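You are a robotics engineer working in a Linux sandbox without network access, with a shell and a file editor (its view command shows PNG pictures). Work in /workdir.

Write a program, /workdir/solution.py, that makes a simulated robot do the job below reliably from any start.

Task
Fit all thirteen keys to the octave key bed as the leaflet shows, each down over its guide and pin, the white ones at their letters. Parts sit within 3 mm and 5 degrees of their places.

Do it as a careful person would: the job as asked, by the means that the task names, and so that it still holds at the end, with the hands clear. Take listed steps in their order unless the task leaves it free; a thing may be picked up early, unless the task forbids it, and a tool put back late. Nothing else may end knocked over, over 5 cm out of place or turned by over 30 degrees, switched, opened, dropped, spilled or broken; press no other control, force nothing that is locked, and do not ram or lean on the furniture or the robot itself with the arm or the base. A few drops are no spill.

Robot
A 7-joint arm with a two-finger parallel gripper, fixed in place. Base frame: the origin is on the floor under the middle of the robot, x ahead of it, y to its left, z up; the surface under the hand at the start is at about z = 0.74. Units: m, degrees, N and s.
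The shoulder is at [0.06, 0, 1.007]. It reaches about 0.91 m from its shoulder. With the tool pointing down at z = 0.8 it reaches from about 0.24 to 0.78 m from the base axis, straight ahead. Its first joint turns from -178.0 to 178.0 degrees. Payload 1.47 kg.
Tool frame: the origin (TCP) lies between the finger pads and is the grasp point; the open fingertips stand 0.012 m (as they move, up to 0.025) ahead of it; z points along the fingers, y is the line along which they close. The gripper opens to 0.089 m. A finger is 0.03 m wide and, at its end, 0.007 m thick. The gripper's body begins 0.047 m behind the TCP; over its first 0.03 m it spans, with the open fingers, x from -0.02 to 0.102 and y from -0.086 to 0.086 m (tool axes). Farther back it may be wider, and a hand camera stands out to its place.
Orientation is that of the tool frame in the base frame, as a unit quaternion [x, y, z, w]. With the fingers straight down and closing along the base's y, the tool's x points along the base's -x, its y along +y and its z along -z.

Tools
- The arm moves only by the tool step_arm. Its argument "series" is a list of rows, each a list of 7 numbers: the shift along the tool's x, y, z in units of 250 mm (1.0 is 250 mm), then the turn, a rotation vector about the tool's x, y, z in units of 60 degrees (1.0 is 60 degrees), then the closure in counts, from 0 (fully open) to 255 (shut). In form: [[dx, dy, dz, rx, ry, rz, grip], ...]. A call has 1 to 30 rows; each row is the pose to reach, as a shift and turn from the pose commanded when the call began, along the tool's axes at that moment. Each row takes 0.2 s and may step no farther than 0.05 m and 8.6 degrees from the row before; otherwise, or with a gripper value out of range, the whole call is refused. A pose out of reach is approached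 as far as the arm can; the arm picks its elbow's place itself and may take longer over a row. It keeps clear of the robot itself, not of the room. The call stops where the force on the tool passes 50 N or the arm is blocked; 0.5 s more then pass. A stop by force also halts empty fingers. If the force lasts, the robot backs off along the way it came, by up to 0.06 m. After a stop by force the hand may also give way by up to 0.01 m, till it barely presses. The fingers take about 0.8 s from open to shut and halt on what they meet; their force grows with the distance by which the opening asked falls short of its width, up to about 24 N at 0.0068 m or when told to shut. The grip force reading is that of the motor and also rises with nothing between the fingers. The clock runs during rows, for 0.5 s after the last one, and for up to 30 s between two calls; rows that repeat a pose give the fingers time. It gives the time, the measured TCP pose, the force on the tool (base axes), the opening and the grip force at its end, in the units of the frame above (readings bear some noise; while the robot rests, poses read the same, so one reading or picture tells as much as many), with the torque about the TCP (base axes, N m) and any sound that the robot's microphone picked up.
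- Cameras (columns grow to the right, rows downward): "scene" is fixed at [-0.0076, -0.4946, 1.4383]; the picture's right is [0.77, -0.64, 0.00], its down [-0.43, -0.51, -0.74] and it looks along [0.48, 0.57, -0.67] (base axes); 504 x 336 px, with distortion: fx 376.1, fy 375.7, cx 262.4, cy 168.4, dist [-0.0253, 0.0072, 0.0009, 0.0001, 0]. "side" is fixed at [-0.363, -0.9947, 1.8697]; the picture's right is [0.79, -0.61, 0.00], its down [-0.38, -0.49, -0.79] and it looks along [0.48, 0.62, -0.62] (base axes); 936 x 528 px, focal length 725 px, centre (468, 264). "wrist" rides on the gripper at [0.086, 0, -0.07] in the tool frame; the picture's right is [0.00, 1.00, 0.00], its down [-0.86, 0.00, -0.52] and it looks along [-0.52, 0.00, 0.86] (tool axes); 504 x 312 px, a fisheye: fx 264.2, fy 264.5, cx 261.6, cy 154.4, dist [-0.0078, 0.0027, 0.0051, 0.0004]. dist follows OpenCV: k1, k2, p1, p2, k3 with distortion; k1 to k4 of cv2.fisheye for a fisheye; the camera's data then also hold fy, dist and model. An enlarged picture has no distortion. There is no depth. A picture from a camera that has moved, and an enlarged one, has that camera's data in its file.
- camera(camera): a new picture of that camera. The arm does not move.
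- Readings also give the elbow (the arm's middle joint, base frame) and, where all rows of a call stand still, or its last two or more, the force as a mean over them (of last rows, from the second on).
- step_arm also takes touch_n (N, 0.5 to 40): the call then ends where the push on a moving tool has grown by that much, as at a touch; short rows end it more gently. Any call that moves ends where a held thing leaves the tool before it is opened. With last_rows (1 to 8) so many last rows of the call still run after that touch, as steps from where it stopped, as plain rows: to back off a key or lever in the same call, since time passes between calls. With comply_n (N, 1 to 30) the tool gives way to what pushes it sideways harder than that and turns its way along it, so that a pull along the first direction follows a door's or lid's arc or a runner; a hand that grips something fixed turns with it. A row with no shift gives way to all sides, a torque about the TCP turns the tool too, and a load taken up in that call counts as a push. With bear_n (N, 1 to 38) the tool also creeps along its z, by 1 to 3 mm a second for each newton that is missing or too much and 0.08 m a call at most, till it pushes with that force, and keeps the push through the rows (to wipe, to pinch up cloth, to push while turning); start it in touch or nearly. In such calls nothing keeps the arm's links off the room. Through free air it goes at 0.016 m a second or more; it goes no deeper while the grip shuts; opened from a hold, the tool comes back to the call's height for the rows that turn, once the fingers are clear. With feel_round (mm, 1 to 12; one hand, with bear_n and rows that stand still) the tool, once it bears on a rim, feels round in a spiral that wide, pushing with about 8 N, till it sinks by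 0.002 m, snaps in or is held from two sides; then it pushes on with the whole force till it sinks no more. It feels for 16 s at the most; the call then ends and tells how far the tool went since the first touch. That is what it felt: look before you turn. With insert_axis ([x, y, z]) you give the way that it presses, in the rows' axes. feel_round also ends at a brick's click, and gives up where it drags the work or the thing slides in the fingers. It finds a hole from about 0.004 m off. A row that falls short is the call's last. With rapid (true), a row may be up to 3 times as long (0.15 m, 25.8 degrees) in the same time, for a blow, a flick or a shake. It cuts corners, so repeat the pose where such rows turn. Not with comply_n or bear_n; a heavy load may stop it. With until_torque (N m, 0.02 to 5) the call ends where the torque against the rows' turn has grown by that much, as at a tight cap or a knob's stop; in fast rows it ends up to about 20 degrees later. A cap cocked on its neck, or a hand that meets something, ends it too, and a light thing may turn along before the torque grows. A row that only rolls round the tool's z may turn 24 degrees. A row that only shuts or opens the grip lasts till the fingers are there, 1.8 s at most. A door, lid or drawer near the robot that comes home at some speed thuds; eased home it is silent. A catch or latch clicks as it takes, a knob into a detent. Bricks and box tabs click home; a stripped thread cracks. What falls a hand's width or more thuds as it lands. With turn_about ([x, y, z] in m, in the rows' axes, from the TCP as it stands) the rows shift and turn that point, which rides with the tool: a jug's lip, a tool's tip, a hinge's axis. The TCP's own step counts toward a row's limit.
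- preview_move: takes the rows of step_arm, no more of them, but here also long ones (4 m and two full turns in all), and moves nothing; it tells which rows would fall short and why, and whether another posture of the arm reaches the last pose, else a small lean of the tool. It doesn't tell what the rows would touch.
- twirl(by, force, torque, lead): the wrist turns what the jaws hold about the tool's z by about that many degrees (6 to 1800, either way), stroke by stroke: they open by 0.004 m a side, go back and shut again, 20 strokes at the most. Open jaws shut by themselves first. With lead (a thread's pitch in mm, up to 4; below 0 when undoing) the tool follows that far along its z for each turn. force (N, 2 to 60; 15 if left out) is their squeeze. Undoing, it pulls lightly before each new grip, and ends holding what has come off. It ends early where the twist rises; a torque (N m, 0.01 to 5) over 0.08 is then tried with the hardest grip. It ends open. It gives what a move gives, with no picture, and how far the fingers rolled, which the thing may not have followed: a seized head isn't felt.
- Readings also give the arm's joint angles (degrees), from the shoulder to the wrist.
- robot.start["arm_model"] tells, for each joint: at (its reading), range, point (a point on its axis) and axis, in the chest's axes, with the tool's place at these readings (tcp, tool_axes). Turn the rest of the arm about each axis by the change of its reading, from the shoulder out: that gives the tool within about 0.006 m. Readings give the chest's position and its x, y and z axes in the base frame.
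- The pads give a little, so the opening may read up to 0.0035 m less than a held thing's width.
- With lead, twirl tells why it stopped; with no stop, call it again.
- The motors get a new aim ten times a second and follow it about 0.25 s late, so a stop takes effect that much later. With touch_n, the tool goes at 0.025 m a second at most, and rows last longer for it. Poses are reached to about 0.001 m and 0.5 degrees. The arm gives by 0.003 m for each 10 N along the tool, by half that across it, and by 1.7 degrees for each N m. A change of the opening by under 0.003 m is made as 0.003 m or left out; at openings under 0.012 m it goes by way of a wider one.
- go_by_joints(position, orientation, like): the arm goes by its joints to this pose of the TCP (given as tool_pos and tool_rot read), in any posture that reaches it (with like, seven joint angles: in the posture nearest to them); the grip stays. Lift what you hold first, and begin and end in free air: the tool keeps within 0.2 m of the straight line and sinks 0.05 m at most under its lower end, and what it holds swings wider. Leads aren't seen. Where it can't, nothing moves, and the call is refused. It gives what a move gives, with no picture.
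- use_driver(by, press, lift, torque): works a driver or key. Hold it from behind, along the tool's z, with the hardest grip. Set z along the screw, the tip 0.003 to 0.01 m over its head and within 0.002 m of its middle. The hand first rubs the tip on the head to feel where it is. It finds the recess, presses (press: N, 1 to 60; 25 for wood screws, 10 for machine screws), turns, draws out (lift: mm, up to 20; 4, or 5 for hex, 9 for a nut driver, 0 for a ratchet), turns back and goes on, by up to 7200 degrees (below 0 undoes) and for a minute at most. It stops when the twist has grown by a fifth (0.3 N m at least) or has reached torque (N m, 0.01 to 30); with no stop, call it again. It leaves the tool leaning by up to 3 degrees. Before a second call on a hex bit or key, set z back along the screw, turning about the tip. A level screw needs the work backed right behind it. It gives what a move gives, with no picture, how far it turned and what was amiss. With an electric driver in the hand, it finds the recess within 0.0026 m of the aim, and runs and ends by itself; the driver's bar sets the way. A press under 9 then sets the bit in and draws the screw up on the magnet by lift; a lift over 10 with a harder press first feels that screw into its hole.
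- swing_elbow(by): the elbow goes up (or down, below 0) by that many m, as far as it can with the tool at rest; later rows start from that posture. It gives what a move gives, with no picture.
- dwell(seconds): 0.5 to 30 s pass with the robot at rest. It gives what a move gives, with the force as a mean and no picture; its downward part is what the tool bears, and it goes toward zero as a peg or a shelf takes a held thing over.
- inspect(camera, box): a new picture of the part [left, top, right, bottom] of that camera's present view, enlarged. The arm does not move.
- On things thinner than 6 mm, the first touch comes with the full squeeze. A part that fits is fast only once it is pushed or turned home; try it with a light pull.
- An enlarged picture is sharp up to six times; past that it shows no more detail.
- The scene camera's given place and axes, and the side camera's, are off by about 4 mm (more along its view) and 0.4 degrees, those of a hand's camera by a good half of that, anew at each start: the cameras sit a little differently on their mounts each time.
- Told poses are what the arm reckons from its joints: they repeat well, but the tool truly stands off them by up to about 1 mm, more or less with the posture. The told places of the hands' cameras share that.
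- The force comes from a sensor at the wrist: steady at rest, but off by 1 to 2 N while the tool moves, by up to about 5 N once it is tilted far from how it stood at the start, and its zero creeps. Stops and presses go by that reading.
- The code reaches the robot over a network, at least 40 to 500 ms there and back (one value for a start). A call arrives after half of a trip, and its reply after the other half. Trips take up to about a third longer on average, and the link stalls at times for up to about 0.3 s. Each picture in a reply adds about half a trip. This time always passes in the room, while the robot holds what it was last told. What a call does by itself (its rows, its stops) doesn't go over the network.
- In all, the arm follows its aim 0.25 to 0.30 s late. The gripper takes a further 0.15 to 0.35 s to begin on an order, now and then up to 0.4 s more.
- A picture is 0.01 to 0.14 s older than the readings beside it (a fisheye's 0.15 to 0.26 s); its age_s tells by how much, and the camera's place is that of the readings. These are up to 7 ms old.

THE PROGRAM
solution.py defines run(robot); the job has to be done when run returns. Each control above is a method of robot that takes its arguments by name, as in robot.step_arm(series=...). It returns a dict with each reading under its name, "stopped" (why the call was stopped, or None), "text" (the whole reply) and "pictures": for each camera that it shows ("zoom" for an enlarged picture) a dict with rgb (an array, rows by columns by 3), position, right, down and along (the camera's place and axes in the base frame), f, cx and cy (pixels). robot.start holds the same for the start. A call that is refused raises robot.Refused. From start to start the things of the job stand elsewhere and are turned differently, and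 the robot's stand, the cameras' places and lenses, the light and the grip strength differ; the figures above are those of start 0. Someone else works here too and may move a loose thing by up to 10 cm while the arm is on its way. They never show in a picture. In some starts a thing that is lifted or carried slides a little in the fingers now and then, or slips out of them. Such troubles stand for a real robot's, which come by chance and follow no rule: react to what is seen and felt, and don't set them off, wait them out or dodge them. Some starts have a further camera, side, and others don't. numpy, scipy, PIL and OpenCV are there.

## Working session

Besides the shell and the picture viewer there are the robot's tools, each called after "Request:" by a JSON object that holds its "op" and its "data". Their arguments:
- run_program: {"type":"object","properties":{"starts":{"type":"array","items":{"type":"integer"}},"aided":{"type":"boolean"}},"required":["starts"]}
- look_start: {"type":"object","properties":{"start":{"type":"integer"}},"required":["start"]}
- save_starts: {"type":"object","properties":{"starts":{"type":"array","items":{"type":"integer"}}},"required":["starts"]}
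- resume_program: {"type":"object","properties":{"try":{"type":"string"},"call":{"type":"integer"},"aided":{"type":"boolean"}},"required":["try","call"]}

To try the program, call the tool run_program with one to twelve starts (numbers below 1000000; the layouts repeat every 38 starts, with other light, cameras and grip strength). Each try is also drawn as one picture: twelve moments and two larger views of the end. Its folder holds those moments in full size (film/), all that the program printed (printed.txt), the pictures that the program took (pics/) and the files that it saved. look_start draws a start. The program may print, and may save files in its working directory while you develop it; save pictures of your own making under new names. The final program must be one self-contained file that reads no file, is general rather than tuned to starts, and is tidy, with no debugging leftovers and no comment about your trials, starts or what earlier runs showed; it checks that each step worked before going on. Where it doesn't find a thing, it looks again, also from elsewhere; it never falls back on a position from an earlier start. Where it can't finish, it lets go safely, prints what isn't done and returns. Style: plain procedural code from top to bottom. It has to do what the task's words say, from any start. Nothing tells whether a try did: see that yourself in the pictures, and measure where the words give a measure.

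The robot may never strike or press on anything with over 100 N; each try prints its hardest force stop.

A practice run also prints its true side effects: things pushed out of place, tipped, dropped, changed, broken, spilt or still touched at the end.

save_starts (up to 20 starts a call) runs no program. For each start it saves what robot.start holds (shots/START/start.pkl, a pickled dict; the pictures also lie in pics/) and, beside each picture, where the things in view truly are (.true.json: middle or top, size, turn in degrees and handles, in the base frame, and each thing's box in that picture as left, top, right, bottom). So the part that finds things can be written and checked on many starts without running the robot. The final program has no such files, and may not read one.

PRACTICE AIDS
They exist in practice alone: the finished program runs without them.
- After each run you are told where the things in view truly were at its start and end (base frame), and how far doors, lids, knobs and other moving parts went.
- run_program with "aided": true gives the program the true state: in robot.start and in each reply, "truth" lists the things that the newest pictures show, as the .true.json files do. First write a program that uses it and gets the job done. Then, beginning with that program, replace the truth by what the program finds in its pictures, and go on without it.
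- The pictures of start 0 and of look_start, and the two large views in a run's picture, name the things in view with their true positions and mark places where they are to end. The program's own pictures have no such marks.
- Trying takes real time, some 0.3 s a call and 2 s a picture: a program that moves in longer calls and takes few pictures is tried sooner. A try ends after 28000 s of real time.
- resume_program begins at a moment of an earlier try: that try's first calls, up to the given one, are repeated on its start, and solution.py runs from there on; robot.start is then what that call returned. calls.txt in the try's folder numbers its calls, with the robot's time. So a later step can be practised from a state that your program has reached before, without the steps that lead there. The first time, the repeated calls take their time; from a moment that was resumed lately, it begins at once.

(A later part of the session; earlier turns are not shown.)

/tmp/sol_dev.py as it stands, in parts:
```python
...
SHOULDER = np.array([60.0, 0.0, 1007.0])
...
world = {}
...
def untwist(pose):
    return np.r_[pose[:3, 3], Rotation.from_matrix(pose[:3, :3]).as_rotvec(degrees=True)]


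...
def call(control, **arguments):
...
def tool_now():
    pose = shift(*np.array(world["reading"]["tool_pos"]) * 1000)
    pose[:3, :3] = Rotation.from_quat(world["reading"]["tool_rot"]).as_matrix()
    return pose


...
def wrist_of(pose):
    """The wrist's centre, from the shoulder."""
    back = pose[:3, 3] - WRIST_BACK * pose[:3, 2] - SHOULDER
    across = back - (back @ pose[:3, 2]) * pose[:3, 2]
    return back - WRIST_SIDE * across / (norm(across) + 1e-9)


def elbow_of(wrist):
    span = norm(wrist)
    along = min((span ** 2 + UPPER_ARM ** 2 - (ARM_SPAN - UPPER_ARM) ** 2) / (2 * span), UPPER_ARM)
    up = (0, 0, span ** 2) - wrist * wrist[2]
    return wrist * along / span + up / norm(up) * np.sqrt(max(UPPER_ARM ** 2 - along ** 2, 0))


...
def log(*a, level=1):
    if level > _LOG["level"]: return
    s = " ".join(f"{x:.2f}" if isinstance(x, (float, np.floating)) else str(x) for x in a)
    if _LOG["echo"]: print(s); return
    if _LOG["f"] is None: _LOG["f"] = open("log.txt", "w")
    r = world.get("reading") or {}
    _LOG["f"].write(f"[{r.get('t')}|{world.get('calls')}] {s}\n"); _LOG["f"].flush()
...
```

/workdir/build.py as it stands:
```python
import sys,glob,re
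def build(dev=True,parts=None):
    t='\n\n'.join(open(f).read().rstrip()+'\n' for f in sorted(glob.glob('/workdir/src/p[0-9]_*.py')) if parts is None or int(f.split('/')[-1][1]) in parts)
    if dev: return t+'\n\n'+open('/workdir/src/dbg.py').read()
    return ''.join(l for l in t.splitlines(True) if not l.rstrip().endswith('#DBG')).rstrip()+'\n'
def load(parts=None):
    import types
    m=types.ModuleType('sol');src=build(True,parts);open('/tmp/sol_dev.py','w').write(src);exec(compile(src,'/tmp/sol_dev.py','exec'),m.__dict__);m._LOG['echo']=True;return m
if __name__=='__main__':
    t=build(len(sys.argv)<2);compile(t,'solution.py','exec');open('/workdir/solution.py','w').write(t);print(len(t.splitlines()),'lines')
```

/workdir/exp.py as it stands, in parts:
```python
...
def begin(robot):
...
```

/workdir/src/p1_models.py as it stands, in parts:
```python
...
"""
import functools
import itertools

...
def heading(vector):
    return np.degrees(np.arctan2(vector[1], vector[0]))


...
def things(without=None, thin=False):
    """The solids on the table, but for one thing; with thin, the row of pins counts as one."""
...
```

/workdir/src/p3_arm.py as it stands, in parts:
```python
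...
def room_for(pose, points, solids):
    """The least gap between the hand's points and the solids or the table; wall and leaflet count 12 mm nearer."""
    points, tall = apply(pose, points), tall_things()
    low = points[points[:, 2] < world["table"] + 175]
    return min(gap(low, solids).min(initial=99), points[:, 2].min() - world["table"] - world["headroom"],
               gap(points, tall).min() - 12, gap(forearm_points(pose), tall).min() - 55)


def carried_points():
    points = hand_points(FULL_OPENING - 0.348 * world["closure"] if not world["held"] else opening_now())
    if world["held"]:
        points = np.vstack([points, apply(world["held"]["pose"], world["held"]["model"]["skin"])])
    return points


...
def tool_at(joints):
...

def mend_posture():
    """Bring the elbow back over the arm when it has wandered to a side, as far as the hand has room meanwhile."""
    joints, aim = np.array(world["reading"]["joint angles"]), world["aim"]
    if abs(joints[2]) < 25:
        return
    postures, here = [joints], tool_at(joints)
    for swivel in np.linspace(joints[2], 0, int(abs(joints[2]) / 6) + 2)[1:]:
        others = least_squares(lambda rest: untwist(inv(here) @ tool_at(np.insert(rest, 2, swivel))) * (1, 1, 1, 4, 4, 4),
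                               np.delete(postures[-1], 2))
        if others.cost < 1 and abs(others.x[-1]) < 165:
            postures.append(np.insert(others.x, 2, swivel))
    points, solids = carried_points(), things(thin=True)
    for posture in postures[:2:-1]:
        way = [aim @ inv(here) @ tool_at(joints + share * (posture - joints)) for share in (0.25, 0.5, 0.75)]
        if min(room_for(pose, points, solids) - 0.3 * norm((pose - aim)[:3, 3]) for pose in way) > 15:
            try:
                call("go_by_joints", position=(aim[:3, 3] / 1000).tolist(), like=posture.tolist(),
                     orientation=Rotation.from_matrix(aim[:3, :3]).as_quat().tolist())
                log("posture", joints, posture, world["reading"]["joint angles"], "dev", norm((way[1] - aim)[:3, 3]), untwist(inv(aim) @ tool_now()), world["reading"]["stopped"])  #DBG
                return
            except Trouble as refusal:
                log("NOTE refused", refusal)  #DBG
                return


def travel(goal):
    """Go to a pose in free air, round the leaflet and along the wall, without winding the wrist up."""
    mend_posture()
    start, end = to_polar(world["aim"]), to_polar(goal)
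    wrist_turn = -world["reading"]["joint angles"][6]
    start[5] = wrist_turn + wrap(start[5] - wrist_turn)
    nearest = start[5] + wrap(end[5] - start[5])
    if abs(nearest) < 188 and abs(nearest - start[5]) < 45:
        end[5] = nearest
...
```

```bash
cd /workdir && cat /tmp/q.py; grep -h "posture\|refused" runs/02[34]_start*/log.txt | wc -l; for s in 20 28 32; do echo "== $s"; grep -A1 "travel\|posture\|refused\|look_from" runs/02[34]_start$s/log.txt | grep -v "^--" | grep "travel\|posture\|refused\|look_from\| miss \[.*\] \[" | grep -v follow | cut -c1-190 | head -64; done
```

```text
from replay import *
import re
R=[]
for f in sorted(glob.glob('runs/02[134]_start*/log.txt')):
    goal=None
    for l in open(f):
        if '] travel [' in l: goal=np.array([float(x) for x in l.split('[')[2].split(']')[0].split()]);q=None
        elif '] follow' in l and goal is not None: q=np.array(eval(l.split(' q ')[1].split(' F ')[0]))
        elif ('TEXT' in l and 'out of reach' in l or ']   miss' in l) and goal is not None and q is not None:
            w=wrist_of(from_polar(goal));R.append((f[9:-8],'TEXT' in l,goal,q,norm(w[:2]),heading(w),w[2]));goal=None
print(len(R))
for r in sorted(R,key=lambda r:-abs(r[3][0]))[:36]: print(r[0],int(r[1]),r[2].round(),r[3].round()[:4],'wrist r,az,z',round(r[4]),round(r[5]),round(r[6]))
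print([ (r[0],round(r[4]),round(r[5]),r[2].round()) for r in R if r[1]])
print(json.dumps(pickle.load(open('shots/0/start.pkl','rb'))['arm_model']['range']))
353
== 20
[1.4|1] travel [ 325.6     2.61 1092.76  -19.06  -24.45  -37.93] 2 24
[7.2|3] travel [ 491.57  -24.27 1106.64   20.94  -36.41   29.91] 2 12
[13.1|6] posture [  7.9 -26.5 -34.3 131.4  12.6  35.7 -41.8] [-32.16 -20.89   0.   129.54  37.26  42.5  -59.28] [-30.4, -21.0, -1.5, 129.5, 36.6, 42.3, -58.9] dev 10.63 [ 0.05  0.   -0.16  0
[13.1|6] travel [ 426.26    7.62 1106.68   -1.45  -41.97   -1.98] 2 7
[18.0|9] posture [-23.7 -44.3  26.7 144.8  34.2  36.9 -23. ] [  8.07 -39.51   0.   146.58  -3.29  31.08   4.51] [7.8, -39.3, 0.2, 146.5, -2.9, 31.0, 4.2] dev 9.53 [-0.08  0.3   0.27 -0.11 -0
[18.0|9] travel [369.39 -25.72 908.13  50.9  -10.62  78.22] 2 15
[24.7|12] posture [ 34.7 -52.8 -84.1 145.9  -0.9  48.3 -94.5] [ -52.9    -4.05    0.    141.47   53.01   71.92 -136.79] [-47.9, -4.2, -4.7, 141.6, 52.9, 71.3, -136.2] dev 83.65 [ 0.01 -0.12 
[24.7|12] travel [421.61  -9.6  959.14  -4.78  -1.47 -72.9 ] 2 26
[33.0|15] posture [-54.9 -13.6  44.9 128.9   5.6  59.4  68.9] [ -7.27  -9.43   0.   128.91  -5.6   59.4   77.91] [-7.9, -9.5, 0.6, 128.9, -5.7, 59.3, 77.9] dev 8.52 [ 0.36 -0.1  -0.22 -0.03 
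[33.0|15] travel [373.16 -19.52 936.2   27.28 -20.47   6.63] 2 15
[38.7|18] posture [  4.7 -32.1 -37.1 155.3  19.4  37.1 -31.6] [-33.57 -25.02   0.   152.89  44.7   47.16 -50.36] [-31.8, -25.2, -1.7, 153.1, 44.2, 46.5, -49.9] dev 9.51 [ 0.47 -0.12 -0.52 -0
[38.7|18] travel [433.3   -7.52 959.2    0.    -5.     0.02] 2 5
[40.7|20] travel [373.03   4.47 936.37 -27.27 -20.5   -6.58] 2 5
[44.9|23] posture [-29.  -37.4  47.  155.9  -6.4  35.4  22.3] [ 18.56 -25.26   0.   152.98 -44.62  47.08  50.62] [18.8, -25.2, -0.1, 153.0, -45.0, 47.2, 50.9] dev 17.87 [ 0.15 -0.2  -0.3  -0
[44.9|23] travel [421.92  -5.42 959.21   4.78  -1.47  72.92] 2 15
[50.8|26] posture [ 34.4 -12.5 -39.8 129.   -3.8  59.2 -70.5] [ -7.66  -9.45   0.   128.97   5.55  59.32 -78.02] [-7.7, -9.3, -0.1, 128.9, 5.8, 59.4, -78.2] dev 6.07 [0.17 0.11 0.5  0.04 0.1
[50.8|26] travel [440.19 -18.43 940.75  32.69  12.5  110.93] 2 8
[53.6|28] travel [ 376.35  -54.19 1033.32   26.75  -15.67   59.65] 2 16
[58.0|30] travel [ 569.06  -30.57 1033.32   18.24  -25.07   36.03] 2 8
[61.3|32] travel [ 482.54   22.98 1033.32   -9.33  -29.56  -17.52] 2 13
[67.7|35] posture [ -8.4 -22.1  32.3 136.6   2.9  32.5  17.6] [ 25.93 -18.42   0.   136.05 -18.88  34.17  33.53] [25.0, -18.3, 0.9, 136.0, -18.6, 34.2, 33.5] dev 7.47 [ 0.06 -0.01  0.6  -0.1
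[67.7|35] travel [ 301.13   32.15 1045.39   -7.19  -14.29  -26.69] 2 5
[69.7|37] travel [ 214.65  -47.2  1023.31   33.09   -8.27   48.48] 2 11
[73.6|40] NOTE refused go_by_joints was refused: it found no way there; nothing moved
[73.6|40] travel [ 623.24   20.59 1033.32    7.96  -29.96   14.87] 2 21
[81.9|43] posture [ 131.8  -25.1 -104.6  107.   -26.6   37.5    1.1] [129.9  -59.29 -81.36 102.79 -69.62  61.77  22.96] [129.5, -57.1, -82.7, 102.9, -67.3, 59.8, 21.7] dev 31.07 [ 0.12 -0.34
[81.9|43] travel [ 709.97  -28.31 1033.33   17.23  -25.77   33.77] 2 15
[87.8|46] posture [101.1 -66.4 -87.7  73.6 -63.1  67.8  -9.1] [ 143.53 -109.08    0.     76.81 -156.28  121.26  -24.66] [104.0, -80.1, -70.5, 72.5, -82.3, 80.3, -6.3] dev 168.49 [ 0.16  0.54
[87.8|46] travel [ 531.81  -47.53 1033.32   24.75  -18.66   52.99] 2 8
[92.4|49] posture [ 60.  -92.  -58.7 109.7 -73.6  89.8 -11.9] [ 113.78 -123.53    0.    111.53 -124.69  143.62  -19.54] [55.3, -83.1, -64.5, 110.2, -66.1, 81.4, -14.5] dev 83.92 [ 0.15  0.12
[92.4|49] travel [532.86  19.54 862.8    0.02  -0.02 -20.01] 2 16
[98.5|52] posture [136.3 -61.1 -94.7 106.1 -63.   78.3  58.8] [ 151.11 -114.83  -53.27  105.42 -109.68  129.43   61.5 ] [139.9, -92.9, -73.1, 104.4, -88.4, 107.0, 64.4] dev 50.85 [-0.11 -0.4
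[98.5|52] travel [532.73  19.61 819.41   0.02  -0.   -19.88] 2 2
[107.1|58] posture [139.9 -91.7 -73.5 104.2 -87.5 106.5  64.4] [ 176.46 -131.74  -22.62  108.75 -144.9   150.14   43.47] [140.1, -92.8, -72.8, 104.3, -88.4, 107.4, 64.5] dev 74.31 [-0.03 -0.
[107.1|58] travel [398.69   2.33 866.17   0.07   0.14   3.12] 2 5
[132.2|78] posture [101.2 -91.5 -74.2 133.8 -79.9 102.5  50.1] [ 182.44 -151.04    0.    141.19 -180.16  170.32   -3.52] [100.4, -89.0, -75.1, 133.9, -78.6, 100.2, 49.7] dev 194.54 [-0.25  0
[132.2|78] travel [563.56 -32.34 863.07  -0.02  -0.03  50.5 ] 2 10
[136.8|81] posture [ 91.7 -88.2 -76.7  97.  -86.7 102.8  -8.8] [ 147.66 -132.31    0.    103.07 -180.05  150.53  -50.44] [102.6, -112.1, -53.2, 97.9, -111.7, 126.8, -12.4] dev 156.48 [ 0.14 
[136.8|81] travel [563.88 -32.34 819.78   0.    -0.04  50.82] 2 2
[145.9|87] posture [ 94.1 -95.5 -69.9  96.8 -93.5 110.5  -9.4] [ 147.69 -131.85    0.    102.87 -180.15  150.9   -51.11] [103.0, -111.7, -52.7, 97.4, -111.5, 127.2, -12.9] dev 127.20 [-0.27 
[145.9|87] travel [401.32  -1.7  866.27   0.07   0.04   7.16] 2 9
[173.8|108] posture [ 98.1 -93.8 -73.4 133.2 -81.2 104.7  46.8] [ 178.19 -150.75    0.    140.65 -179.93  170.     -6.83] [97.1, -90.2, -74.6, 133.3, -79.4, 101.3, 46.3] dev 186.49 [ 0.02  0
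[173.8|108] travel [318.73  27.94 862.99   0.01   0.   -23.96] 2 6
[177.4|111] posture [112.2 -85.4 -70.4 148.5 -70.7  96.2  78.7] [ 190.66 -152.74   -5.87  150.91 -124.35  176.81   67.64] [116.2, -96.5, -68.9, 147.9, -75.2, 106.7, 81.4] dev 136.98 [ 0.45  
[177.4|111] travel [318.48  28.1  819.72   0.    -0.02 -24.55] 2 2
[185.9|117] posture [115.2 -93.4 -68.7 148.1 -73.4 103.8  81.2] [ 198.34 -152.71    0.    152.54 -135.    179.72   59.82] [116.3, -96.0, -68.3, 148.0, -74.5, 106.4, 81.9] dev 141.14 [-0.62 -
[185.9|117] travel [408.48  -7.47 866.14   0.07   0.02  12.93] 2 7
[212.9|138] posture [ 93.4 -94.3 -73.5 132.  -81.7 105.1  40.1] [ 172.26 -150.37    0.    139.43 -178.93  169.33  -12.51] [92.2, -89.3, -75.1, 131.9, -79.2, 100.6, 39.3] dev 183.13 [ 0.03  0
[212.9|138] travel [460.77 -39.96 863.    -0.02  -0.01  36.77] 2 7
[216.6|141] posture [ 68.9 -91.6 -73.8 120.5 -82.9 104.7  13.2] [ 139.93 -143.62    0.    127.51 -179.61  163.98  -36.6 ] [70.8, -97.8, -70.5, 120.5, -86.7, 110.6, 13.6] dev 174.02 [-0.25 -0
[216.6|141] travel [461.29 -39.98 819.62  -0.02   0.01  36.99] 2 2
[225.4|147] posture [ 68.9 -90.2 -74.  120.5 -82.1 104.1  13.3] [ 140.52 -143.19    0.    127.49 -181.2   164.33  -37.64] [71.2, -97.6, -70.2, 120.2, -86.7, 111.0, 13.7] dev 178.32 [ 0.36  0
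[225.4|147] travel [415.31 -11.1  866.16   0.02   0.2   16.56] 2 6
[251.4|168] posture [ 91.1 -93.7 -72.7 130.1 -81.4 105.5  36.1] [ 168.61 -148.37    0.    137.48 -179.25  169.19  -16.38] [91.4, -94.5, -72.4, 130.1, -81.7, 106.1, 36.2] dev 179.11 [-0.31 -0
[251.4|168] travel [653.06 -37.38 862.97   0.01   0.01  27.81] 2 10
[256.6|171] posture [104.4 -87.5 -76.2  68.7 -92.8 103.9   2.7] [ 142.65 -117.68    0.     73.72 -180.21  136.12  -27.86] [124.0, -113.6, -27.3, 72.7, -146.0, 131.0, -10.7] dev 111.45 [ 0.34
[256.6|171] travel [654.51 -37.4  819.63   0.01   0.02  27.97] 2 2
[265.6|177] posture [ 111.1 -101.4  -53.5   69.3 -116.5  118.4   -1.1] [ 142.7  -117.26    0.     73.3  -180.13  136.    -28.28] [124.9, -113.3, -26.0, 72.0, -147.3, 131.2, -11.8] dev 55.17 
[265.6|177] travel [423.66 -14.6  865.82   0.05   0.08  20.06] 2 9
[292.4|198] posture [ 89.1 -93.9 -72.9 128.4 -82.2 105.9  32.7] [ 165.43 -147.82    0.    135.73 -180.13  168.08  -20.01] [87.7, -89.2, -74.9, 128.6, -79.7, 101.3, 32.1] dev 178.23 [-0.4   0
[292.4|198] travel [254.67  -8.56 861.83   0.     0.   -87.74] 2 14
[298.7|201] posture [ 62.7 -85.7 -64.9 160.1 -64.8  94.4 141. ] [ -8.5  -35.87   0.   166.83  -0.14  49.22  87.88] [-9.2, -36.0, 0.8, 167.0, 0.6, 49.2, 87.3] dev 64.06 [-0.01  0.15  0.25 -0.
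[298.7|201] travel [254.5   -8.62 819.1    0.02   0.04 -87.64] 2 2
[306.4|206] travel [343.57   3.41 865.34   0.07   0.1    2.05] 2 14
== 28
[2.1|1] travel [ 434.67   64.36 1092.48   -0.    -31.     -0.  ] 2 20
[7.5|3] travel [ 521.29   46.97 1106.92   -3.07  -41.89   -4.19] 2 5
[11.4|5] travel [ 599.6    72.6  1106.95  -20.89  -36.44  -29.82] 2 7
[17.9|8] posture [ 39.5  -0.6  38.9 109.4 -36.1  40.6  57.2] [ 78.59  -0.45   0.   109.34 -36.65  40.81  57.53] [39.5, -0.6, 38.9, 109.5, -36.0, 40.6, 57.1] dev 0.37 [-0.28  0.11 -0.21  0.07
[17.9|8] travel [481.51  77.22 905.72 -49.94 -14.49 -73.82] 2 11
[24.1|11] posture [ 55.7  15.7  45.2 123.1 -66.5  75.3 134.2] [ 97.65  11.22   0.   123.99 -58.88  66.7  130.34] [95.0, 11.3, 2.9, 123.7, -59.2, 67.5, 130.2] dev 8.64 [ 0.25  0.66  0.2  -0.2
[24.1|11] travel [538.51  61.72 956.22  -4.79  -1.44 -73.32] 2 9
[27.1|13] travel [488.16  54.27 933.5   26.22 -21.82   3.74] 2 15
[32.0|15] travel [550.21  63.4  956.29  -0.    -5.    -0.  ] 2 5
[34.9|17] travel [488.01  72.53 933.51 -26.22 -21.82  -3.73] 2 5
[37.8|19] travel [538.48  65.06 956.31   4.79  -1.43  73.35] 2 15
[42.7|21] travel [555.03  54.78 937.99  33.17  11.18 108.62] 2 8
[46.3|23] travel [ 308.39   26.88 1032.62   22.18  -21.66   45.68] 2 17
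[51.6|25] travel [ 557.78   37.32 1032.62    2.83  -30.87    5.23] 2 7
[55.9|27] travel [ 701.92   80.25 1032.62  -18.95  -24.53  -37.69] 2 13
[64.2|30] posture [ 65.   31.6  29.8  75.7 -43.6  59.8  62.8] [ 85.68  28.5    0.    77.12 -25.93  53.78  54.8 ] [85.1, 28.7, 0.8, 76.7, -26.0, 54.2, 54.7] dev 9.57 [ 0.52 -0.08  0.04  0.01 
[64.2|30] travel [ 507.1    98.29 1032.59  -25.62  -17.45  -55.74] 2 8
[67.0|32] travel [ 331.24   86.92 1032.63  -29.85   -8.36  -74.36] 2 6
[71.0|34] travel [ 800.45   73.64 1022.63   -4.62  -33.8   -35.27] 2 13
[76.3|36] travel [ 694.38   33.38 1032.64    4.95  -30.6     9.18] 2 14
[81.5|38] travel [ 438.73   23.84 1032.67    9.95  -29.36   18.72] 2 7
[85.5|40] travel [ 640.     90.71 1032.68   -9.66  -29.46  -18.16] 2 19
[95.4|43] posture [ 56.3  15.4  40.9 101.9 -32.9  40.9  41.5] [ 93.04  11.82   0.   103.   -17.74  37.12  32.12] [91.1, 11.8, 2.1, 102.8, -18.0, 37.4, 32.2] dev 10.62 [ 0.46 -0.23 -0.25  0.0
[95.4|43] travel [ 558.59   62.35 1032.69  -10.5   -29.17  -19.8 ] 2 8
[98.3|45] travel [ 227.44   73.61 1022.73  -33.95   -3.35  -56.87] 2 9
[102.5|47] travel [ 396.84  111.03 1032.68  -28.84  -11.37  -68.47] 2 8
[107.2|48] look_from the arm did not get where it was sent
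[107.2|49] NOTE refused go_by_joints was refused: it found no way there; nothing moved
[107.2|49] travel [503.03  27.82 862.52  -0.02   0.    -3.85] 2 16
[114.8|52] posture [140.  -49.4 -98.4 114.  -53.7  68.6  39.8] [ 201.22 -139.18   -5.79  117.83 -169.63  158.3    11.29] [141.8, -86.5, -77.3, 111.4, -81.8, 100.4, 50.3] dev 263.06 [ 0.52 -0
[114.8|52] travel [503.9   27.82 819.44  -0.01   0.03  -3.78] 2 2
[125.1|58] posture [141.7 -85.5 -77.5 111.3 -81.1  99.9  50.1] [ 207.77 -138.94    0.    117.84 -179.85  158.91    3.74] [141.7, -85.5, -77.5, 111.3, -81.2, 99.9, 50.1] dev 182.74 [-0.08  0.
[125.1|58] travel [558.94  70.56 865.64   0.11   0.25 -28.  ] 2 11
[130.7|60] posture [175.3 -68.3 -90.3 103.1 -68.7  84.9  60.4] [ 237.16 -134.52    0.    108.46 -179.69  154.04   20.47] [175.4, -70.6, -88.7, 102.9, -70.6, 86.9, 61.0] dev 231.69 [ 0.06 -0.
[130.7|60] travel [365.25  69.4  865.66  -0.1    0.09  46.98] 2 11
[144.7|67] posture [159.3 -78.6 -76.9 141.1 -72.6  89.2   4.8] [ 249.39 -154.88    0.    148.01 -179.58  173.23  -46.97] [159.5, -79.4, -76.8, 141.0, -73.0, 90.0, 5.0] dev 239.95 [ 0.24 -0.5
[144.7|67] travel [365.39  69.44 862.62  -0.    -0.    46.93] 2 1
[148.1|70] posture [159.5 -78.4 -74.5 140.3 -70.6  90.9   5.2] [ 249.72 -151.62    0.    147.11 -180.88  175.71  -47.45] [159.2, -77.5, -74.6, 140.4, -70.2, 90.0, 4.9] dev 230.98 [-0.09 -0.3
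[148.1|70] travel [365.43  69.43 819.23  -0.02   0.01  46.95] 2 2
[158.4|76] posture [159.2 -77.2 -74.4 140.1 -69.8  90.    4.8] [ 249.46 -151.08    0.    146.82 -180.14  175.9   -46.9 ] [159.2, -77.2, -74.4, 140.2, -69.8, 90.0, 4.8] dev 231.48 [ 0.64 -0.4
[158.4|76] travel [558.81  70.56 865.53   0.06   0.16 -28.  ] 2 10
[192.1|96] posture [116.   36.7 -54.3 102.9  34.5  58.9   5.5] [ 89.76  25.52 -21.72 104.46  11.6   52.38  20.1 ] [87.8, 25.3, -19.4, 104.3, 10.2, 52.4, 21.4] dev 16.47 [-0.41 -0.11 -0.17 -0
[192.1|96] travel [379.78  35.84 862.36  -0.01   0.03 -23.72] 2 10
[197.9|99] posture [ 72.6  -9.7 -36.7 144.2  -8.3  44.2  30. ] [ 35.93  -7.82   0.   144.32   0.    43.79  23.64] [34.3, -7.9, 1.6, 144.3, 0.5, 43.7, 23.3] dev 3.59 [-0.32 -0.29 -0.27  0.07 
[197.9|99] travel [380.25  35.91 819.08  -0.     0.04 -23.52] 2 2
[207.0|104] travel [546.21  67.94 865.69   0.09   0.24 -25.38] 2 9
[237.4|123] travel [612.87  40.6  862.47  -0.02  -0.01  -6.95] 2 8
[240.8|125] travel [612.51  40.53 818.99  -0.01  -0.04  -6.28] 2 2
[250.4|130] travel [529.46  63.9  865.53  -0.01   0.04 -21.34] 2 7
[281.9|150] travel [740.87  75.88 862.05  -5.43  -8.39 -32.84] 2 7
[285.2|152] travel [741.34  75.89 818.23  -5.47  -8.36 -33.05] 2 2
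[295.1|157] travel [649.65  82.72 865.16  -7.24  -6.89 -46.42] 2 4
[306.5|163] travel [653.97  82.44 862.62  -0.     0.   -46.13] 2 2
[308.2|165] travel [654.39  82.43 818.97  -0.02  -0.01 -46.31] 2 2
[318.0|170] travel [520.71  61.12 865.55   0.04   0.19 -18.56] 2 7
[353.2|192] travel [ 456.6    67.03 1032.67  -12.84  -28.22  -24.47] 2 5
[355.5|194] travel [462.4   63.26 984.46   0.01 -30.     0.01] 2 5
[358.9|196] travel [494.3   50.62 962.9   31.2  -19.61   6.33] 2 6
[364.1|199] posture [ 65.2  -2.6 -26.3 127.5  44.9  50.1 -46.4] [ 38.53  -2.3    0.   127.36  46.12  50.88 -47.19] [49.2, -2.3, -10.5, 127.5, 45.6, 50.6, -46.9] dev 0.56 [ 0.03 -0.06  0.09 -
[364.1|199] travel [584.64  63.26 990.63  -0.    -0.     0.01] 2 6
[366.6|201] travel [494.26  75.91 963.01 -31.19 -19.62  -6.31] 2 6
[369.6|203] travel [510.53  71.41 984.46   0.01 -30.     0.01] 2 5
[377.2|205] travel [541.37  59.88 962.9   30.81 -20.21   5.21] 2 6
[382.6|208] posture [ 77.3   6.6 -29.4 118.   49.4  52.6 -46.6] [ 49.08   5.7    0.   118.39  46.05  50.44 -44.61] [49.2, 5.7, -0.1, 118.4, 46.0, 50.4, -44.6] dev 1.95 [ 0.4  -0.3   0.16 -0.
== 32
[4.9|2] posture [-105.2  -43.    57.6  103.2   35.9  100.8  131.7] [-15.46 -13.45   0.   105.92  -0.04  87.45 164.61] [-16.5, -13.4, 0.9, 105.9, 0.2, 87.4, 164.5] dev 76.17 [ 0.2  -0.3   0.3
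[4.9|2] travel [ 319.45   21.42 1092.53  -19.15  -24.38  -38.16] 2 26
[11.3|4] travel [ 401.5    -7.24 1106.56    1.04  -41.99    1.42] 2 6
[15.0|6] travel [ 473.05   26.07 1106.67  -22.19  -35.66  -31.89] 2 7
[17.9|8] travel [358.83  33.04 909.8  -50.99 -10.21 -78.67] 2 11
[24.9|11] posture [ 22.5  -7.3  37.7 143.4 -49.5  69.3 134.7] [ 60.99  -5.63   0.   142.94 -52.53  72.6  137.06] [51.8, -5.8, 9.1, 143.0, -51.8, 72.0, 136.6] dev 2.04 [ 0.19  0.49  0.1  -0. 
[24.9|11] travel [410.9   12.15 960.5   -4.78  -1.48 -72.78] 2 9
[27.9|13] travel [363.23   2.   937.72  27.41 -20.31   6.97] 2 15
[35.3|16] posture [ 43.6 -48.3 -57.2 157.1 -14.2  37.4  -7.3] [-12.83 -27.41   0.   154.47  44.31  48.36 -50.76] [-11.8, -27.3, -1.1, 154.5, 43.9, 48.1, -50.8] dev 32.43 [-0.38 -0.11  0.06  
[35.3|16] travel [423.07  14.33 960.61   0.    -5.     0.04] 2 6
[39.8|19] posture [-14.2 -13.6  27.  132.    7.5  55.3  -6. ] [ 14.38 -12.07   0.   132.1   -0.17  54.9    0.07] [13.3, -12.1, 1.1, 132.1, 0.1, 54.9, -0.2] dev 2.97 [-0.31 -0.13 -0.04 -0.01 
[39.8|19] travel [363.02  26.65 937.95 -27.38 -20.35  -6.88] 2 5
[44.0|22] posture [ 13.1 -31.4  27.2 156.2 -26.8  40.4  37.4] [ 41.57 -27.38   0.   154.36 -44.22  48.54  50.41] [39.7, -27.4, 1.7, 154.5, -43.4, 47.8, 49.8] dev 4.75 [ 0.12 -0.28  0.03 -0.0
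[44.0|22] travel [411.57  16.55 960.58   4.78  -1.48  72.82] 2 15
[50.7|25] posture [ 58.3 -15.5 -41.3 130.7  -6.2  59.7 -68.4] [ 14.15 -11.43   0.   130.72   5.67  59.65 -78.06] [14.2, -11.4, 0.1, 130.6, 5.4, 59.7, -77.8] dev 7.99 [-0.13 -0.09  0.21  0.08
[50.7|25] travel [429.86   3.23 942.33  32.64  12.62 111.14] 2 8
[53.4|27] travel [ 234.82  -51.26 1022.47   31.77  -12.41   41.18] 2 20
[59.1|29] travel [ 446.68  -18.99 1032.59    7.02  -30.19   13.09] 2 8
[63.2|31] travel [ 576.9    35.14 1032.58  -20.36  -23.38  -41.04] 2 14
[71.9|34] posture [-64.8 -16.  100.5 111.2  -8.3  43.4  50.4] [-113.24 -119.99   17.74  106.9   120.66  128.74    8.31] [-63.2, -49.9, 83.5, 108.9, 41.0, 52.8, 17.6] dev 262.66 [ 0.14  0.27 
[71.9|34] travel [ 404.1    59.98 1032.57  -28.29  -12.67  -65.88] 2 8
[75.6|36] travel [324.74 -26.43 862.36  -0.04   0.01  21.45] 2 16
[82.3|38] travel [324.19 -26.24 819.46  -0.04  -0.03  21.08] 2 2
[92.1|43] travel [393.09   3.77 865.6    0.09  -0.05 170.33] 2 24
[126.5|64] travel [450.18 -32.65 862.35  -0.04   0.    -6.11] 2 29
[138.1|68] posture [-108.9   78.   100.3  123.4  -74.3   91.7   54.7] [-102.04   14.19   70.8   129.41  -18.23   47.26   19.65] [-99.0, 12.6, 67.7, 129.3, -15.7, 47.2, 17.9] dev 59.89 [ 0.1 
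[138.1|68] travel [450.59 -32.67 819.16  -0.03  -0.01  -5.81] 2 2
[149.1|74] posture [-98.7  11.1  67.3 129.5 -14.2  46.9  16.3] [-32.58   4.33   0.   129.83  -0.11  45.68   5.81] [-32.2, 4.4, -0.5, 129.9, 0.0, 45.7, 5.8] dev 17.35 [ 0.   -0.14 -0.14  0.07
[149.1|74] travel [398.48   7.79 865.35   0.1    0.   166.31] 2 29
[181.7|94] travel [522.43  37.34 862.35   0.     0.02 -36.11] 2 24
[188.1|96] travel [522.77  37.33 819.02  -0.03  -0.01 -36.23] 2 2
[197.1|101] travel [410.47  13.41 865.57   0.06  -0.14 160.7 ] 2 24
[228.2|120] travel [385.5   54.75 862.36   0.     0.01 -58.93] 2 24
[237.1|123] posture [  0.2 -11.8  54.4 143.2  13.7  44.4  48.5] [ 54.63  -6.96   0.   143.5   -0.04  43.29  59.  ] [51.3, -6.8, 3.5, 143.3, 0.5, 43.5, 58.7] dev 10.13 [-0.18  0.08  0.3  -0.1
[237.1|123] travel [385.79  54.87 819.21  -0.01  -0.01 -59.71] 2 2
[245.5|128] travel [420.21  16.87 866.04   0.1   -0.01 157.23] 2 24
[276.2|147] travel [530.49 -11.84 862.31   0.     0.01  20.39] 2 23
[284.7|150] posture [ 26.1  23.8 -41.9 110.9  19.9  52.6 -34.2] [-11.94  18.23   0.   111.53   0.07  50.19 -20.51] [-11.6, 18.3, -0.3, 111.5, 0.2, 50.3, -20.5] dev 14.60 [-0.06  0.12  0.37  
[284.7|150] travel [530.   -11.89 818.98   0.04  -0.04  20.69] 2 2
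[293.3|155] travel [431.2   20.18 865.5    0.15   0.09 153.92] 2 23
[331.8|179] posture [  -5.7    2.    25.8  133.7   -0.5   44.8 -153.9] [  20.04    1.8     0.    133.7     0.74   44.8  -154.83] [13.5, 1.9, 6.4, 133.7, 0.5, 44.8, -154.8] dev 0.41 [-0.14 -0
[331.8|179] travel [252.92 -22.12 861.24   0.02   0.01  35.94] 2 22
[337.3|181] travel [252.45 -22.12 818.44  -0.03  -0.01  35.92] 2 2
[346.1|186] travel [445.68   1.39 864.41   0.09  -0.09 172.71] 2 22
[384.4|210] travel [360.03  47.95 861.13   0.01   0.02 -47.77] 2 24
[390.7|212] travel [360.21  47.92 818.56   0.04   0.02 -47.74] 2 2
[399.7|217] travel [448.65   4.39 864.44   0.06  -0.22 169.71] 2 24
[430.0|236] travel [420.99  -7.99 861.08   0.02   0.     9.02] 2 24
[436.3|238] travel [420.63  -8.05 817.97   0.02   0.01   9.12] 2 2
[445.3|243] travel [453.81   7.31 864.3    0.09  -0.05 166.79] 2 24
[475.7|262] travel [270.99 -46.63 861.23   0.03   0.04  52.41] 2 23
[481.9|264] travel [270.88 -46.68 818.23   0.01   0.01  52.41] 2 2
[490.9|269] travel [459.9   10.17 864.12   0.1    0.   163.93] 2 23
[528.7|293] travel [491.34  33.4  861.29   0.01   0.01 -32.51] 2 24
[535.1|295] travel [491.12  33.35 818.62   0.03   0.03 -32.47] 2 2
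[544.1|300] travel [466.75  12.96 864.4    0.07  -0.1  161.14] 2 24
[574.5|319] travel [464.07 -21.57 861.33  -0.06  -0.01  18.57] 2 24
[583.0|322] posture [  8.5   8.  -30.4 127.    5.2  46.2 -22.4] [-21.4    6.91   0.   127.05  -0.4   46.04 -18.26] [-20.2, 7.0, -1.2, 127.1, -0.3, 45.8, -18.3] dev 2.44 [-0.04  0.18  0.07 -0
[583.0|322] travel [464.04 -21.58 818.64  -0.07   0.01  18.65] 2 2
[591.5|327] travel [474.72  15.66 864.43   0.09  -0.05 158.44] 2 24
[624.4|347] posture [  -9.1   10.3   25.4  124.3   -6.3   46.7 -154.1] [  15.68    9.32    0.    124.36   -0.25   46.46 -158.53] [15.2, 9.3, 0.4, 124.4, -0.1, 46.5, -158.6] dev 2.22 [-0.26 -
[624.4|347] travel [506.78  45.05 860.98   0.04  -0.02 133.66] 2 7
[627.0|349] travel [507.32  45.04 818.03   0.02   0.02 133.71] 2 2
[635.9|354] travel [484.09  18.24 864.24   0.1   -0.02 155.86] 2 6
```

```bash
cd /workdir && cat exp.py; cat /tmp/e2.py; ls runs | tail -30 | tr '\n' ' '; sed -n 50,60p runs/02[34]_start20/calls.txt | cut -c1-150; python3 -c "
import pickle;print(pickle.load(open('shots/0/start.pkl','rb'))['arm_model'])"
```

```text
import sys,glob
from build import build
open('solution.py','w').write(build()+'\n\n'+'''
def begin(robot):
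    start = robot.start
    lens = start["pictures"].get("wrist") or robot.camera(camera="wrist")["pictures"]["wrist"]
    world.update(robot=robot, reading=start, lens=lens, closure=0, eye=np.eye(4), doubt=5.0,
                 table=740.0, bed=None, leaflet=None, wall=None, loose=[], fitted=[], held=None, lost=None,
                 ground=[], round=0, mounts=[], headroom=0.0, avoid=[], odd=[], bed_lost=False, missed=False)
    world["arm"] = start.get("arm_model") or pickle.load(open("/workdir/shots/0/start.pkl", "rb"))["arm_model"]
    world["aim"] = tool_now()
    world["mount"] = inv(tool_now()) @ told_pose(world["lens"])
'''+open(sys.argv[1]).read())
def run(robot):
    begin(robot)
    restore("/workdir/runs/021_start9/dbg/086_seated.pkl")
    world["closure"] = 180
    try:
        fit_keys()
    except Trouble as t:
        print("Stopped", t)
021_start2 021_start22 021_start3 021_start37 021_start9 022_start9 023_start10 023_start11 023_start13 023_start14 023_start15 023_start17 023_start18 023_start19 023_start20 023_start21 023_start23 023_start24 024_start25 024_start26 024_start27 024_start28 024_start29 024_start30 024_start32 024_start33 024_start34 024_start35 024_start36 024_start42 50 96.7 s inspect
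51 98.5 s go_by_joints
52 99.9 s step_arm
53 100.7 s step_arm
54 102.8 s step_arm
55 104.6 s step_arm
56 106.2 s step_arm
57 107.1 s go_by_joints
58 109.1 s step_arm
59 110.3 s step_arm
60 110.4 s inspect
{'at': [-40.49, -17.99, 16.58, 114.11, 5.11, 83.2, 154.71], 'range': [[-175.0, 175.0], [-116.0, 118.0], [-175.0, 175.0], [-3.0, 181.0], [-175.0, 175.0], [-95.0, 178.0], [-175.0, 175.0]], 'point': [[0.06, 0.0, 0.0], [0.06, 0.0, 0.0], [-0.0088, 0.0588, 0.2787], [0.0373, 0.0391, 0.2942], [0.356, -0.1038, 0.3304], [0.356, -0.1038, 0.3304], [0.4247, -0.1362, 0.2334]], 'axis': [[0.0, 0.0, 1.0], [0.6493, 0.7606, 0.0], [-0.235, 0.2006, 0.9511], [0.4158, 0.9052, -0.0882], [0.8979, -0.424, -0.1182], [0.427, 0.9042, 0.0003], [0.0002, 0.0002, -1.0]], 'slides': [False, False, False, False, False, False, False], 'tcp': [0.4248, -0.1362, 0.0836], 'tool_axes': [[-1.0, -0.0002, -0.0002], [-0.0002, 1.0, 0.0002], [0.0002, 0.0002, -1.0]]}
```

```bash
cd /workdir && cat > /tmp/e3.py <<'EOF'
def run(robot):
    begin(robot)
    print(world["reading"]["joint angles"], world["reading"]["elbow"], SHOULDER + elbow_of(wrist_of(tool_now())))
    for by in (0.4, 0.2, 0.1):
        t = tool_now()
        r = call("swing_elbow", by=by)
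        print(r["t"], r["joint angles"], r["elbow"], untwist(inv(t) @ tool_now()), r["stopped"], r["text"][-300:])
EOF
python3 exp.py /tmp/e3.py
```

```text
(no output)
```

Request:
{"op": "resume_program", "data": {"try": "023_start20", "call": 50}}

```text
start 20: the program ran to its end; ended at 100 s after 4 calls; force stops 0; side effects: none; picture: runs/025_start20/film.png
truly, at the start (base frame, m): octave key bed middle [0.472, -0.056, 0.762], turned -85.0 degrees; low c note key middle [0.306, -0.086, 0.75], turned 174.0 degrees; d note key middle [0.321, 0.099, 0.75], turned -84.0 degrees; e note key middle [0.529, -0.222, 0.75], turned -104.0 degrees; f note key middle [0.349, -0.387, 0.75], turned -40.0 degrees; g note key middle [0.508, 0.115, 0.75], turned -94.0 degrees; a note key middle [0.594, -0.356, 0.75], turned -89.0 degrees; b note key middle [0.3, 0.258, 0.75], turned -21.0 degrees; high c note key middle [0.424, 0.242, 0.75], turned 134.0 degrees; sharp key middle [0.58, 0.178, 0.755], turned -91.0 degrees; sharp key middle [0.359, 0.151, 0.755], turned -86.0 degrees; sharp key middle [0.553, -0.297, 0.755], turned -72.0 degrees; sharp key middle [0.597, -0.401, 0.755], turned -100.0 degrees; sharp key middle [0.431, -0.298, 0.755], turned -93.0 degrees
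truly, at the end (base frame, m): octave key bed middle [0.472, -0.056, 0.762], turned -85.0 degrees; low c note key middle [0.306, -0.086, 0.75], turned 174.0 degrees; d note key middle [0.321, 0.099, 0.75], turned -84.0 degrees; e note key middle [0.529, -0.222, 0.75], turned -104.0 degrees; f note key middle [0.349, -0.387, 0.75], turned -40.0 degrees; g note key middle [0.508, 0.115, 0.75], turned -94.0 degrees; a note key middle [0.594, -0.356, 0.75], turned -89.0 degrees; b note key middle [0.3, 0.258, 0.75], turned -21.0 degrees; high c note key middle [0.424, 0.242, 0.75], turned 134.0 degrees; sharp key middle [0.58, 0.178, 0.755], turned -91.0 degrees; sharp key middle [0.359, 0.151, 0.755], turned -86.0 degrees; sharp key middle [0.553, -0.297, 0.755], turned -72.0 degrees; sharp key middle [0.597, -0.401, 0.755], turned -100.0 degrees; sharp key middle [0.431, -0.298, 0.755], turned -93.0 degrees; key module leaflet middle [0.741, -0.073, 0.873], turned -84.0 degrees
truly, parts that move: notebook cover turns from 0 (shut) to 178 (open) degrees: -0 at the start, -0 to -0 on the way, -0 at the end
[136.1, -60.9, -94.9, 106.0, -62.7, 77.9, 58.5] [0.283, -0.141, 1.145] [ 195.86   47.79 1267.89]
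98.1 [164.7, -23.3, -141.7, 110.3, -17.7, 52.6, 32.1] [0.2169, -0.0088, 1.2603] [-0.3   0.1  -0.3  -0.12 -0.11 -0.11] None  0.02, -0.01]
opening: 0.0215
gripper_force: 0.1
joint angles: [164.7, -23.3, -141.7, 110.3, -17.7, 52.6, 32.1]
elbow: [0.2169, -0.0088, 1.2603]
out of reach, approached as far as the arm can: row 1
chest position: [0.0, -0.0001, 1.007]
chest axes: [[1.0, 0.0, 0.0], [0.0, 1.0, 0.0], [0.0, 0.0, 1.0]]
99.0 [164.6, -23.3, -141.6, 110.3, -17.9, 52.5, 32.2] [0.2169, -0.0088, 1.2603] [-0.3 -0.4  0.4  0.   0.   0. ] None  0.05, -0.01]
opening: 0.0215
gripper_force: 0.0
joint angles: [164.6, -23.3, -141.6, 110.3, -17.9, 52.5, 32.2]
elbow: [0.2169, -0.0088, 1.2603]
out of reach, approached as far as the arm can: row 1
chest position: [0.0, -0.0001, 1.007]
chest axes: [[1.0, 0.0, 0.0], [0.0, 1.0, 0.0], [0.0, 0.0, 1.0]]
99.9 [164.6, -23.3, -141.6, 110.3, -17.9, 52.5, 32.2] [0.2169, -0.0088, 1.2603] [ 0.1 -0.  -0.   0.   0.   0. ] None  0.05, -0.01]
opening: 0.0215
gripper_force: 0.0
joint angles: [164.6, -23.3, -141.6, 110.3, -17.9, 52.5, 32.2]
elbow: [0.2169, -0.0088, 1.2603]
out of reach, approached as far as the arm can: row 1
chest position: [0.0, -0.0001, 1.007]
chest axes: [[1.0, 0.0, 0.0], [0.0, 1.0, 0.0], [0.0, 0.0, 1.0]]
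```

```bash
cd /workdir && python3 - <<'EOF'
p='src/p3_arm.py';s=open(p).read()
old=s[s.index("def mend_posture"):s.index("def travel")]
new='''def upright_posture(joints):
    """Joint angles for the same pose of the tool, with the elbow as nearly over the arm as the wrist allows."""
    here, limits = tool_at(joints), 0.95 * np.transpose(world["arm"]["range"])

    def misses(trial):
        return np.r_[untwist(inv(here) @ tool_at(trial)) * (1, 1, 1, 4, 4, 4), 0.01 * trial[2]]

    guess = (heading(wrist_of(here)), 0, 0, joints[3], 0, 60, joints[6])
    fit = least_squares(misses, np.clip(guess, *limits), bounds=limits, max_nfev=30)
    return fit.x if fit.cost < 1 else joints


def mend_posture():
    """Bring the elbow back over the arm when it has wandered to a side, if the hand has room meanwhile."""
    aim = world["aim"]
    sunk = (SHOULDER + elbow_of(wrist_of(aim)))[2] - 1000 * world["reading"]["elbow"][2]
    if sunk > 45:
        before = world["reading"]["joint angles"]  #DBG
        call("swing_elbow", by=float(sunk / 1000))
        log("posture swing", sunk, before, world["reading"]["joint angles"], untwist(inv(aim) @ tool_now()), world["reading"]["stopped"])  #DBG
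    joints = np.array(world["reading"]["joint angles"])
    posture = upright_posture(joints) if abs(joints[2]) > 25 else joints
    if abs(joints[2]) - abs(posture[2]) < 15:
        return
    way = [aim @ inv(tool_at(joints)) @ tool_at(joints + share * (posture - joints)) for share in np.arange(1, 6) / 6]
    swerve = max(norm((pose - aim)[:3, 3]) for pose in way)
    room = min(room_for(pose, carried_points(), things(thin=True)) for pose in way)
    log("posture?", joints, posture, swerve, room)  #DBG
    if swerve < 150 and room > 15 + 0.3 * swerve:
        with contextlib.suppress(Trouble):
            call("go_by_joints", position=(aim[:3, 3] / 1000).tolist(), like=posture.tolist(),
                 orientation=Rotation.from_matrix(aim[:3, :3]).as_quat().tolist())
        log("posture", world["reading"]["joint angles"], untwist(inv(aim) @ tool_now()), world["reading"]["stopped"])  #DBG


'''
s=s.replace(old,new)
open(p,'w').write(s)
p='src/p1_models.py';s=open(p).read()
s=s.replace("import functools\n","import contextlib\nimport functools\n")
open(p,'w').write(s)
EOF
cat > /tmp/q2.py <<'EOF'
from replay import *
import re,time
world['arm']=pickle.load(open('shots/0/start.pkl','rb'))['arm_model']
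R=[]
t=time.time()
for f in sorted(glob.glob('runs/02[34]_start*/log.txt')):
    for l in open(f):
        if '] posture [' in l:
            a=[np.array([float(x) for x in p.split(']')[0].replace(',',' ').split()]) for p in l.split('[')[2:5]]
            q=upright_posture(a[0]);here=tool_at(a[0])
            way=[tool_at(a[0]+s*(q-a[0])) for s in np.arange(1,6)/6]
            dev=max(norm((p-here)[:3,3]) for p in way);dz=min((p-here)[2,3] for p in way)
            if norm(q-a[1])>3: print(f[14:-8],a[0].round(),a[1].round(),q.round(),round(dev),round(dz))
            R.append(dev)
print(len(R),(time.time()-t)/len(R),np.percentile(R,[50,75,90]))
EOF
python3 - < /tmp/q2.py | awk 'NR%2==0' | tail -40
```

```text
13 [  91.  -39.  -57.  104.  -32.   98. -145.] [  55.  -19.  -40.  106.  -12.   89. -163.] [  44.  -17.  -32.  106.   -9.   88. -166.] 27 13
17 [  30.   29.   30.  101.  -18.   54. -157.] [  42.   27.   15.  101.   -8.   53. -163.] [  46.   26.   11.  102.   -6.   53. -165.] 4 -4
20 [101. -66. -88.  74. -63.  68.  -9.] [ 144. -109.    0.   77. -156.  121.  -25.] [-33.  29.   0.  77.  24.  52. -50.] 466 180
20 [136. -61. -95. 106. -63.  78.  59.] [ 151. -115.  -53.  105. -110.  129.   62.] [ 20.  19.   0. 111.   0.  50.  20.] 292 128
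20 [101. -92. -74. 134. -80. 102.  50.] [ 182. -151.    0.  141. -180.  170.   -4.] [  2.  -3.  -0. 141.  -0.  42.  -3.] 202 94
20 [ 94. -96. -70.  97. -94. 110.  -9.] [ 148. -132.    0.  103. -180.  151.  -51.] [-32.  24.   0. 103.  -0.  53. -51.] 443 193
20 [112. -85. -70. 148. -71.  96.  79.] [ 191. -153.   -6.  151. -124.  177.   68.] [ 28. -20.  -0. 156.  -0.  45.  24.] 111 53
20 [ 93. -94. -74. 132. -82. 105.  40.] [ 172. -150.    0.  139. -179.  169.  -13.] [ -8.  -2.  -0. 139.   0.  42. -14.] 218 101
20 [ 69. -90. -74. 120. -82. 104.  13.] [ 141. -143.    0.  127. -181.  164.  -38.] [-40.   6.   0. 128.  -0.  46. -36.] 270 123
20 [104. -88. -76.  69. -93. 104.   3.] [ 143. -118.    0.   74. -180.  136.  -28.] [-37.  42.  -0.  74.  -0.  64. -28.] 613 257
20 [ 89. -94. -73. 128. -82. 106.  33.] [ 165. -148.    0.  136. -180.  168.  -20.] [-15.   1.  -0. 136.  -0.  44. -20.] 235 108
24 [ 21.  31.  42. 104. -25.  55. -61.] [ 53.  24.   5. 105.  -3.  52. -76.] [ 57.  24.   0. 105.   0.  51. -77.] 19 -17
26 [ 43. -98. -63. 156. -47.  78.  15.] [ 127. -152.    0.  149.  -72.  144.   47.] [-37. -39.  -0. 157.  39.  71. -60.] 80 28
26 [ -39. -116.  -56.  160.  -31.  106.    0.] [  44. -152.    0.  153.  -37.  143.   51.] [-124.  -54.   -3.  162.   24.   98.  -83.] 55 15
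26 [ -40. -116.  -58.  160.  -39.   99.   10.] [  41. -153.    0.  153.  -48.  143.   52.] [-126.  -52.   -1.  162.   31.   90.  -73.] 68 19
28 [142. -86. -78. 111. -81. 100.  50.] [ 208. -139.    0.  118. -180.  159.    4.] [ 28.  13.   0. 118.   0.  49.   4.] 317 142
28 [159. -79. -77. 141. -73.  89.   5.] [ 249. -155.    0.  148. -180.  173.  -47.] [ 69.  -9.  -0. 148.   0.  41. -47.] 145 68
28 [159. -77. -74. 140. -70.  90.   5.] [ 249. -151.    0.  147. -180.  176.  -47.] [ 69. -11.  -0. 147.   0.  44. -47.] 137 64
28 [ 119. -104.  -63.  155.  -51.   83.   20.] [ 199. -151.    0.  149.  -73.  144.   48.] [ 35. -39.  -0. 157.  39.  70. -59.] 91 33
29 [  93.  -38.  -57.  104.  -31.   97. -142.] [  43.  -16.  -28.  106.   -8.   88. -164.] [  35.  -15.  -22.  106.   -6.   88. -166.] 36 17
32 [-105.  -43.   58.  103.   36.  101.  132.] [-15. -13.   0. 106.  -0.  87. 165.] [-22. -14.   5. 106.   1.  87. 163.] 70 30
32 [-109.   78.  100.  123.  -74.   92.   55.] [-102.   14.   71.  129.  -18.   47.   20.] [-33.   5.   0. 130.   0.  45.   6.] 205 -145
35 [ 34. -45. -28. 144. -39.  39.  28.] [ -0. -40.   0. 147.   1.  31.  -1.] [  9. -40.  -8. 147. -10.  32.   7.] 6 3
344 0.04195553272269493 [ 8.84 20.87 69.76]
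```

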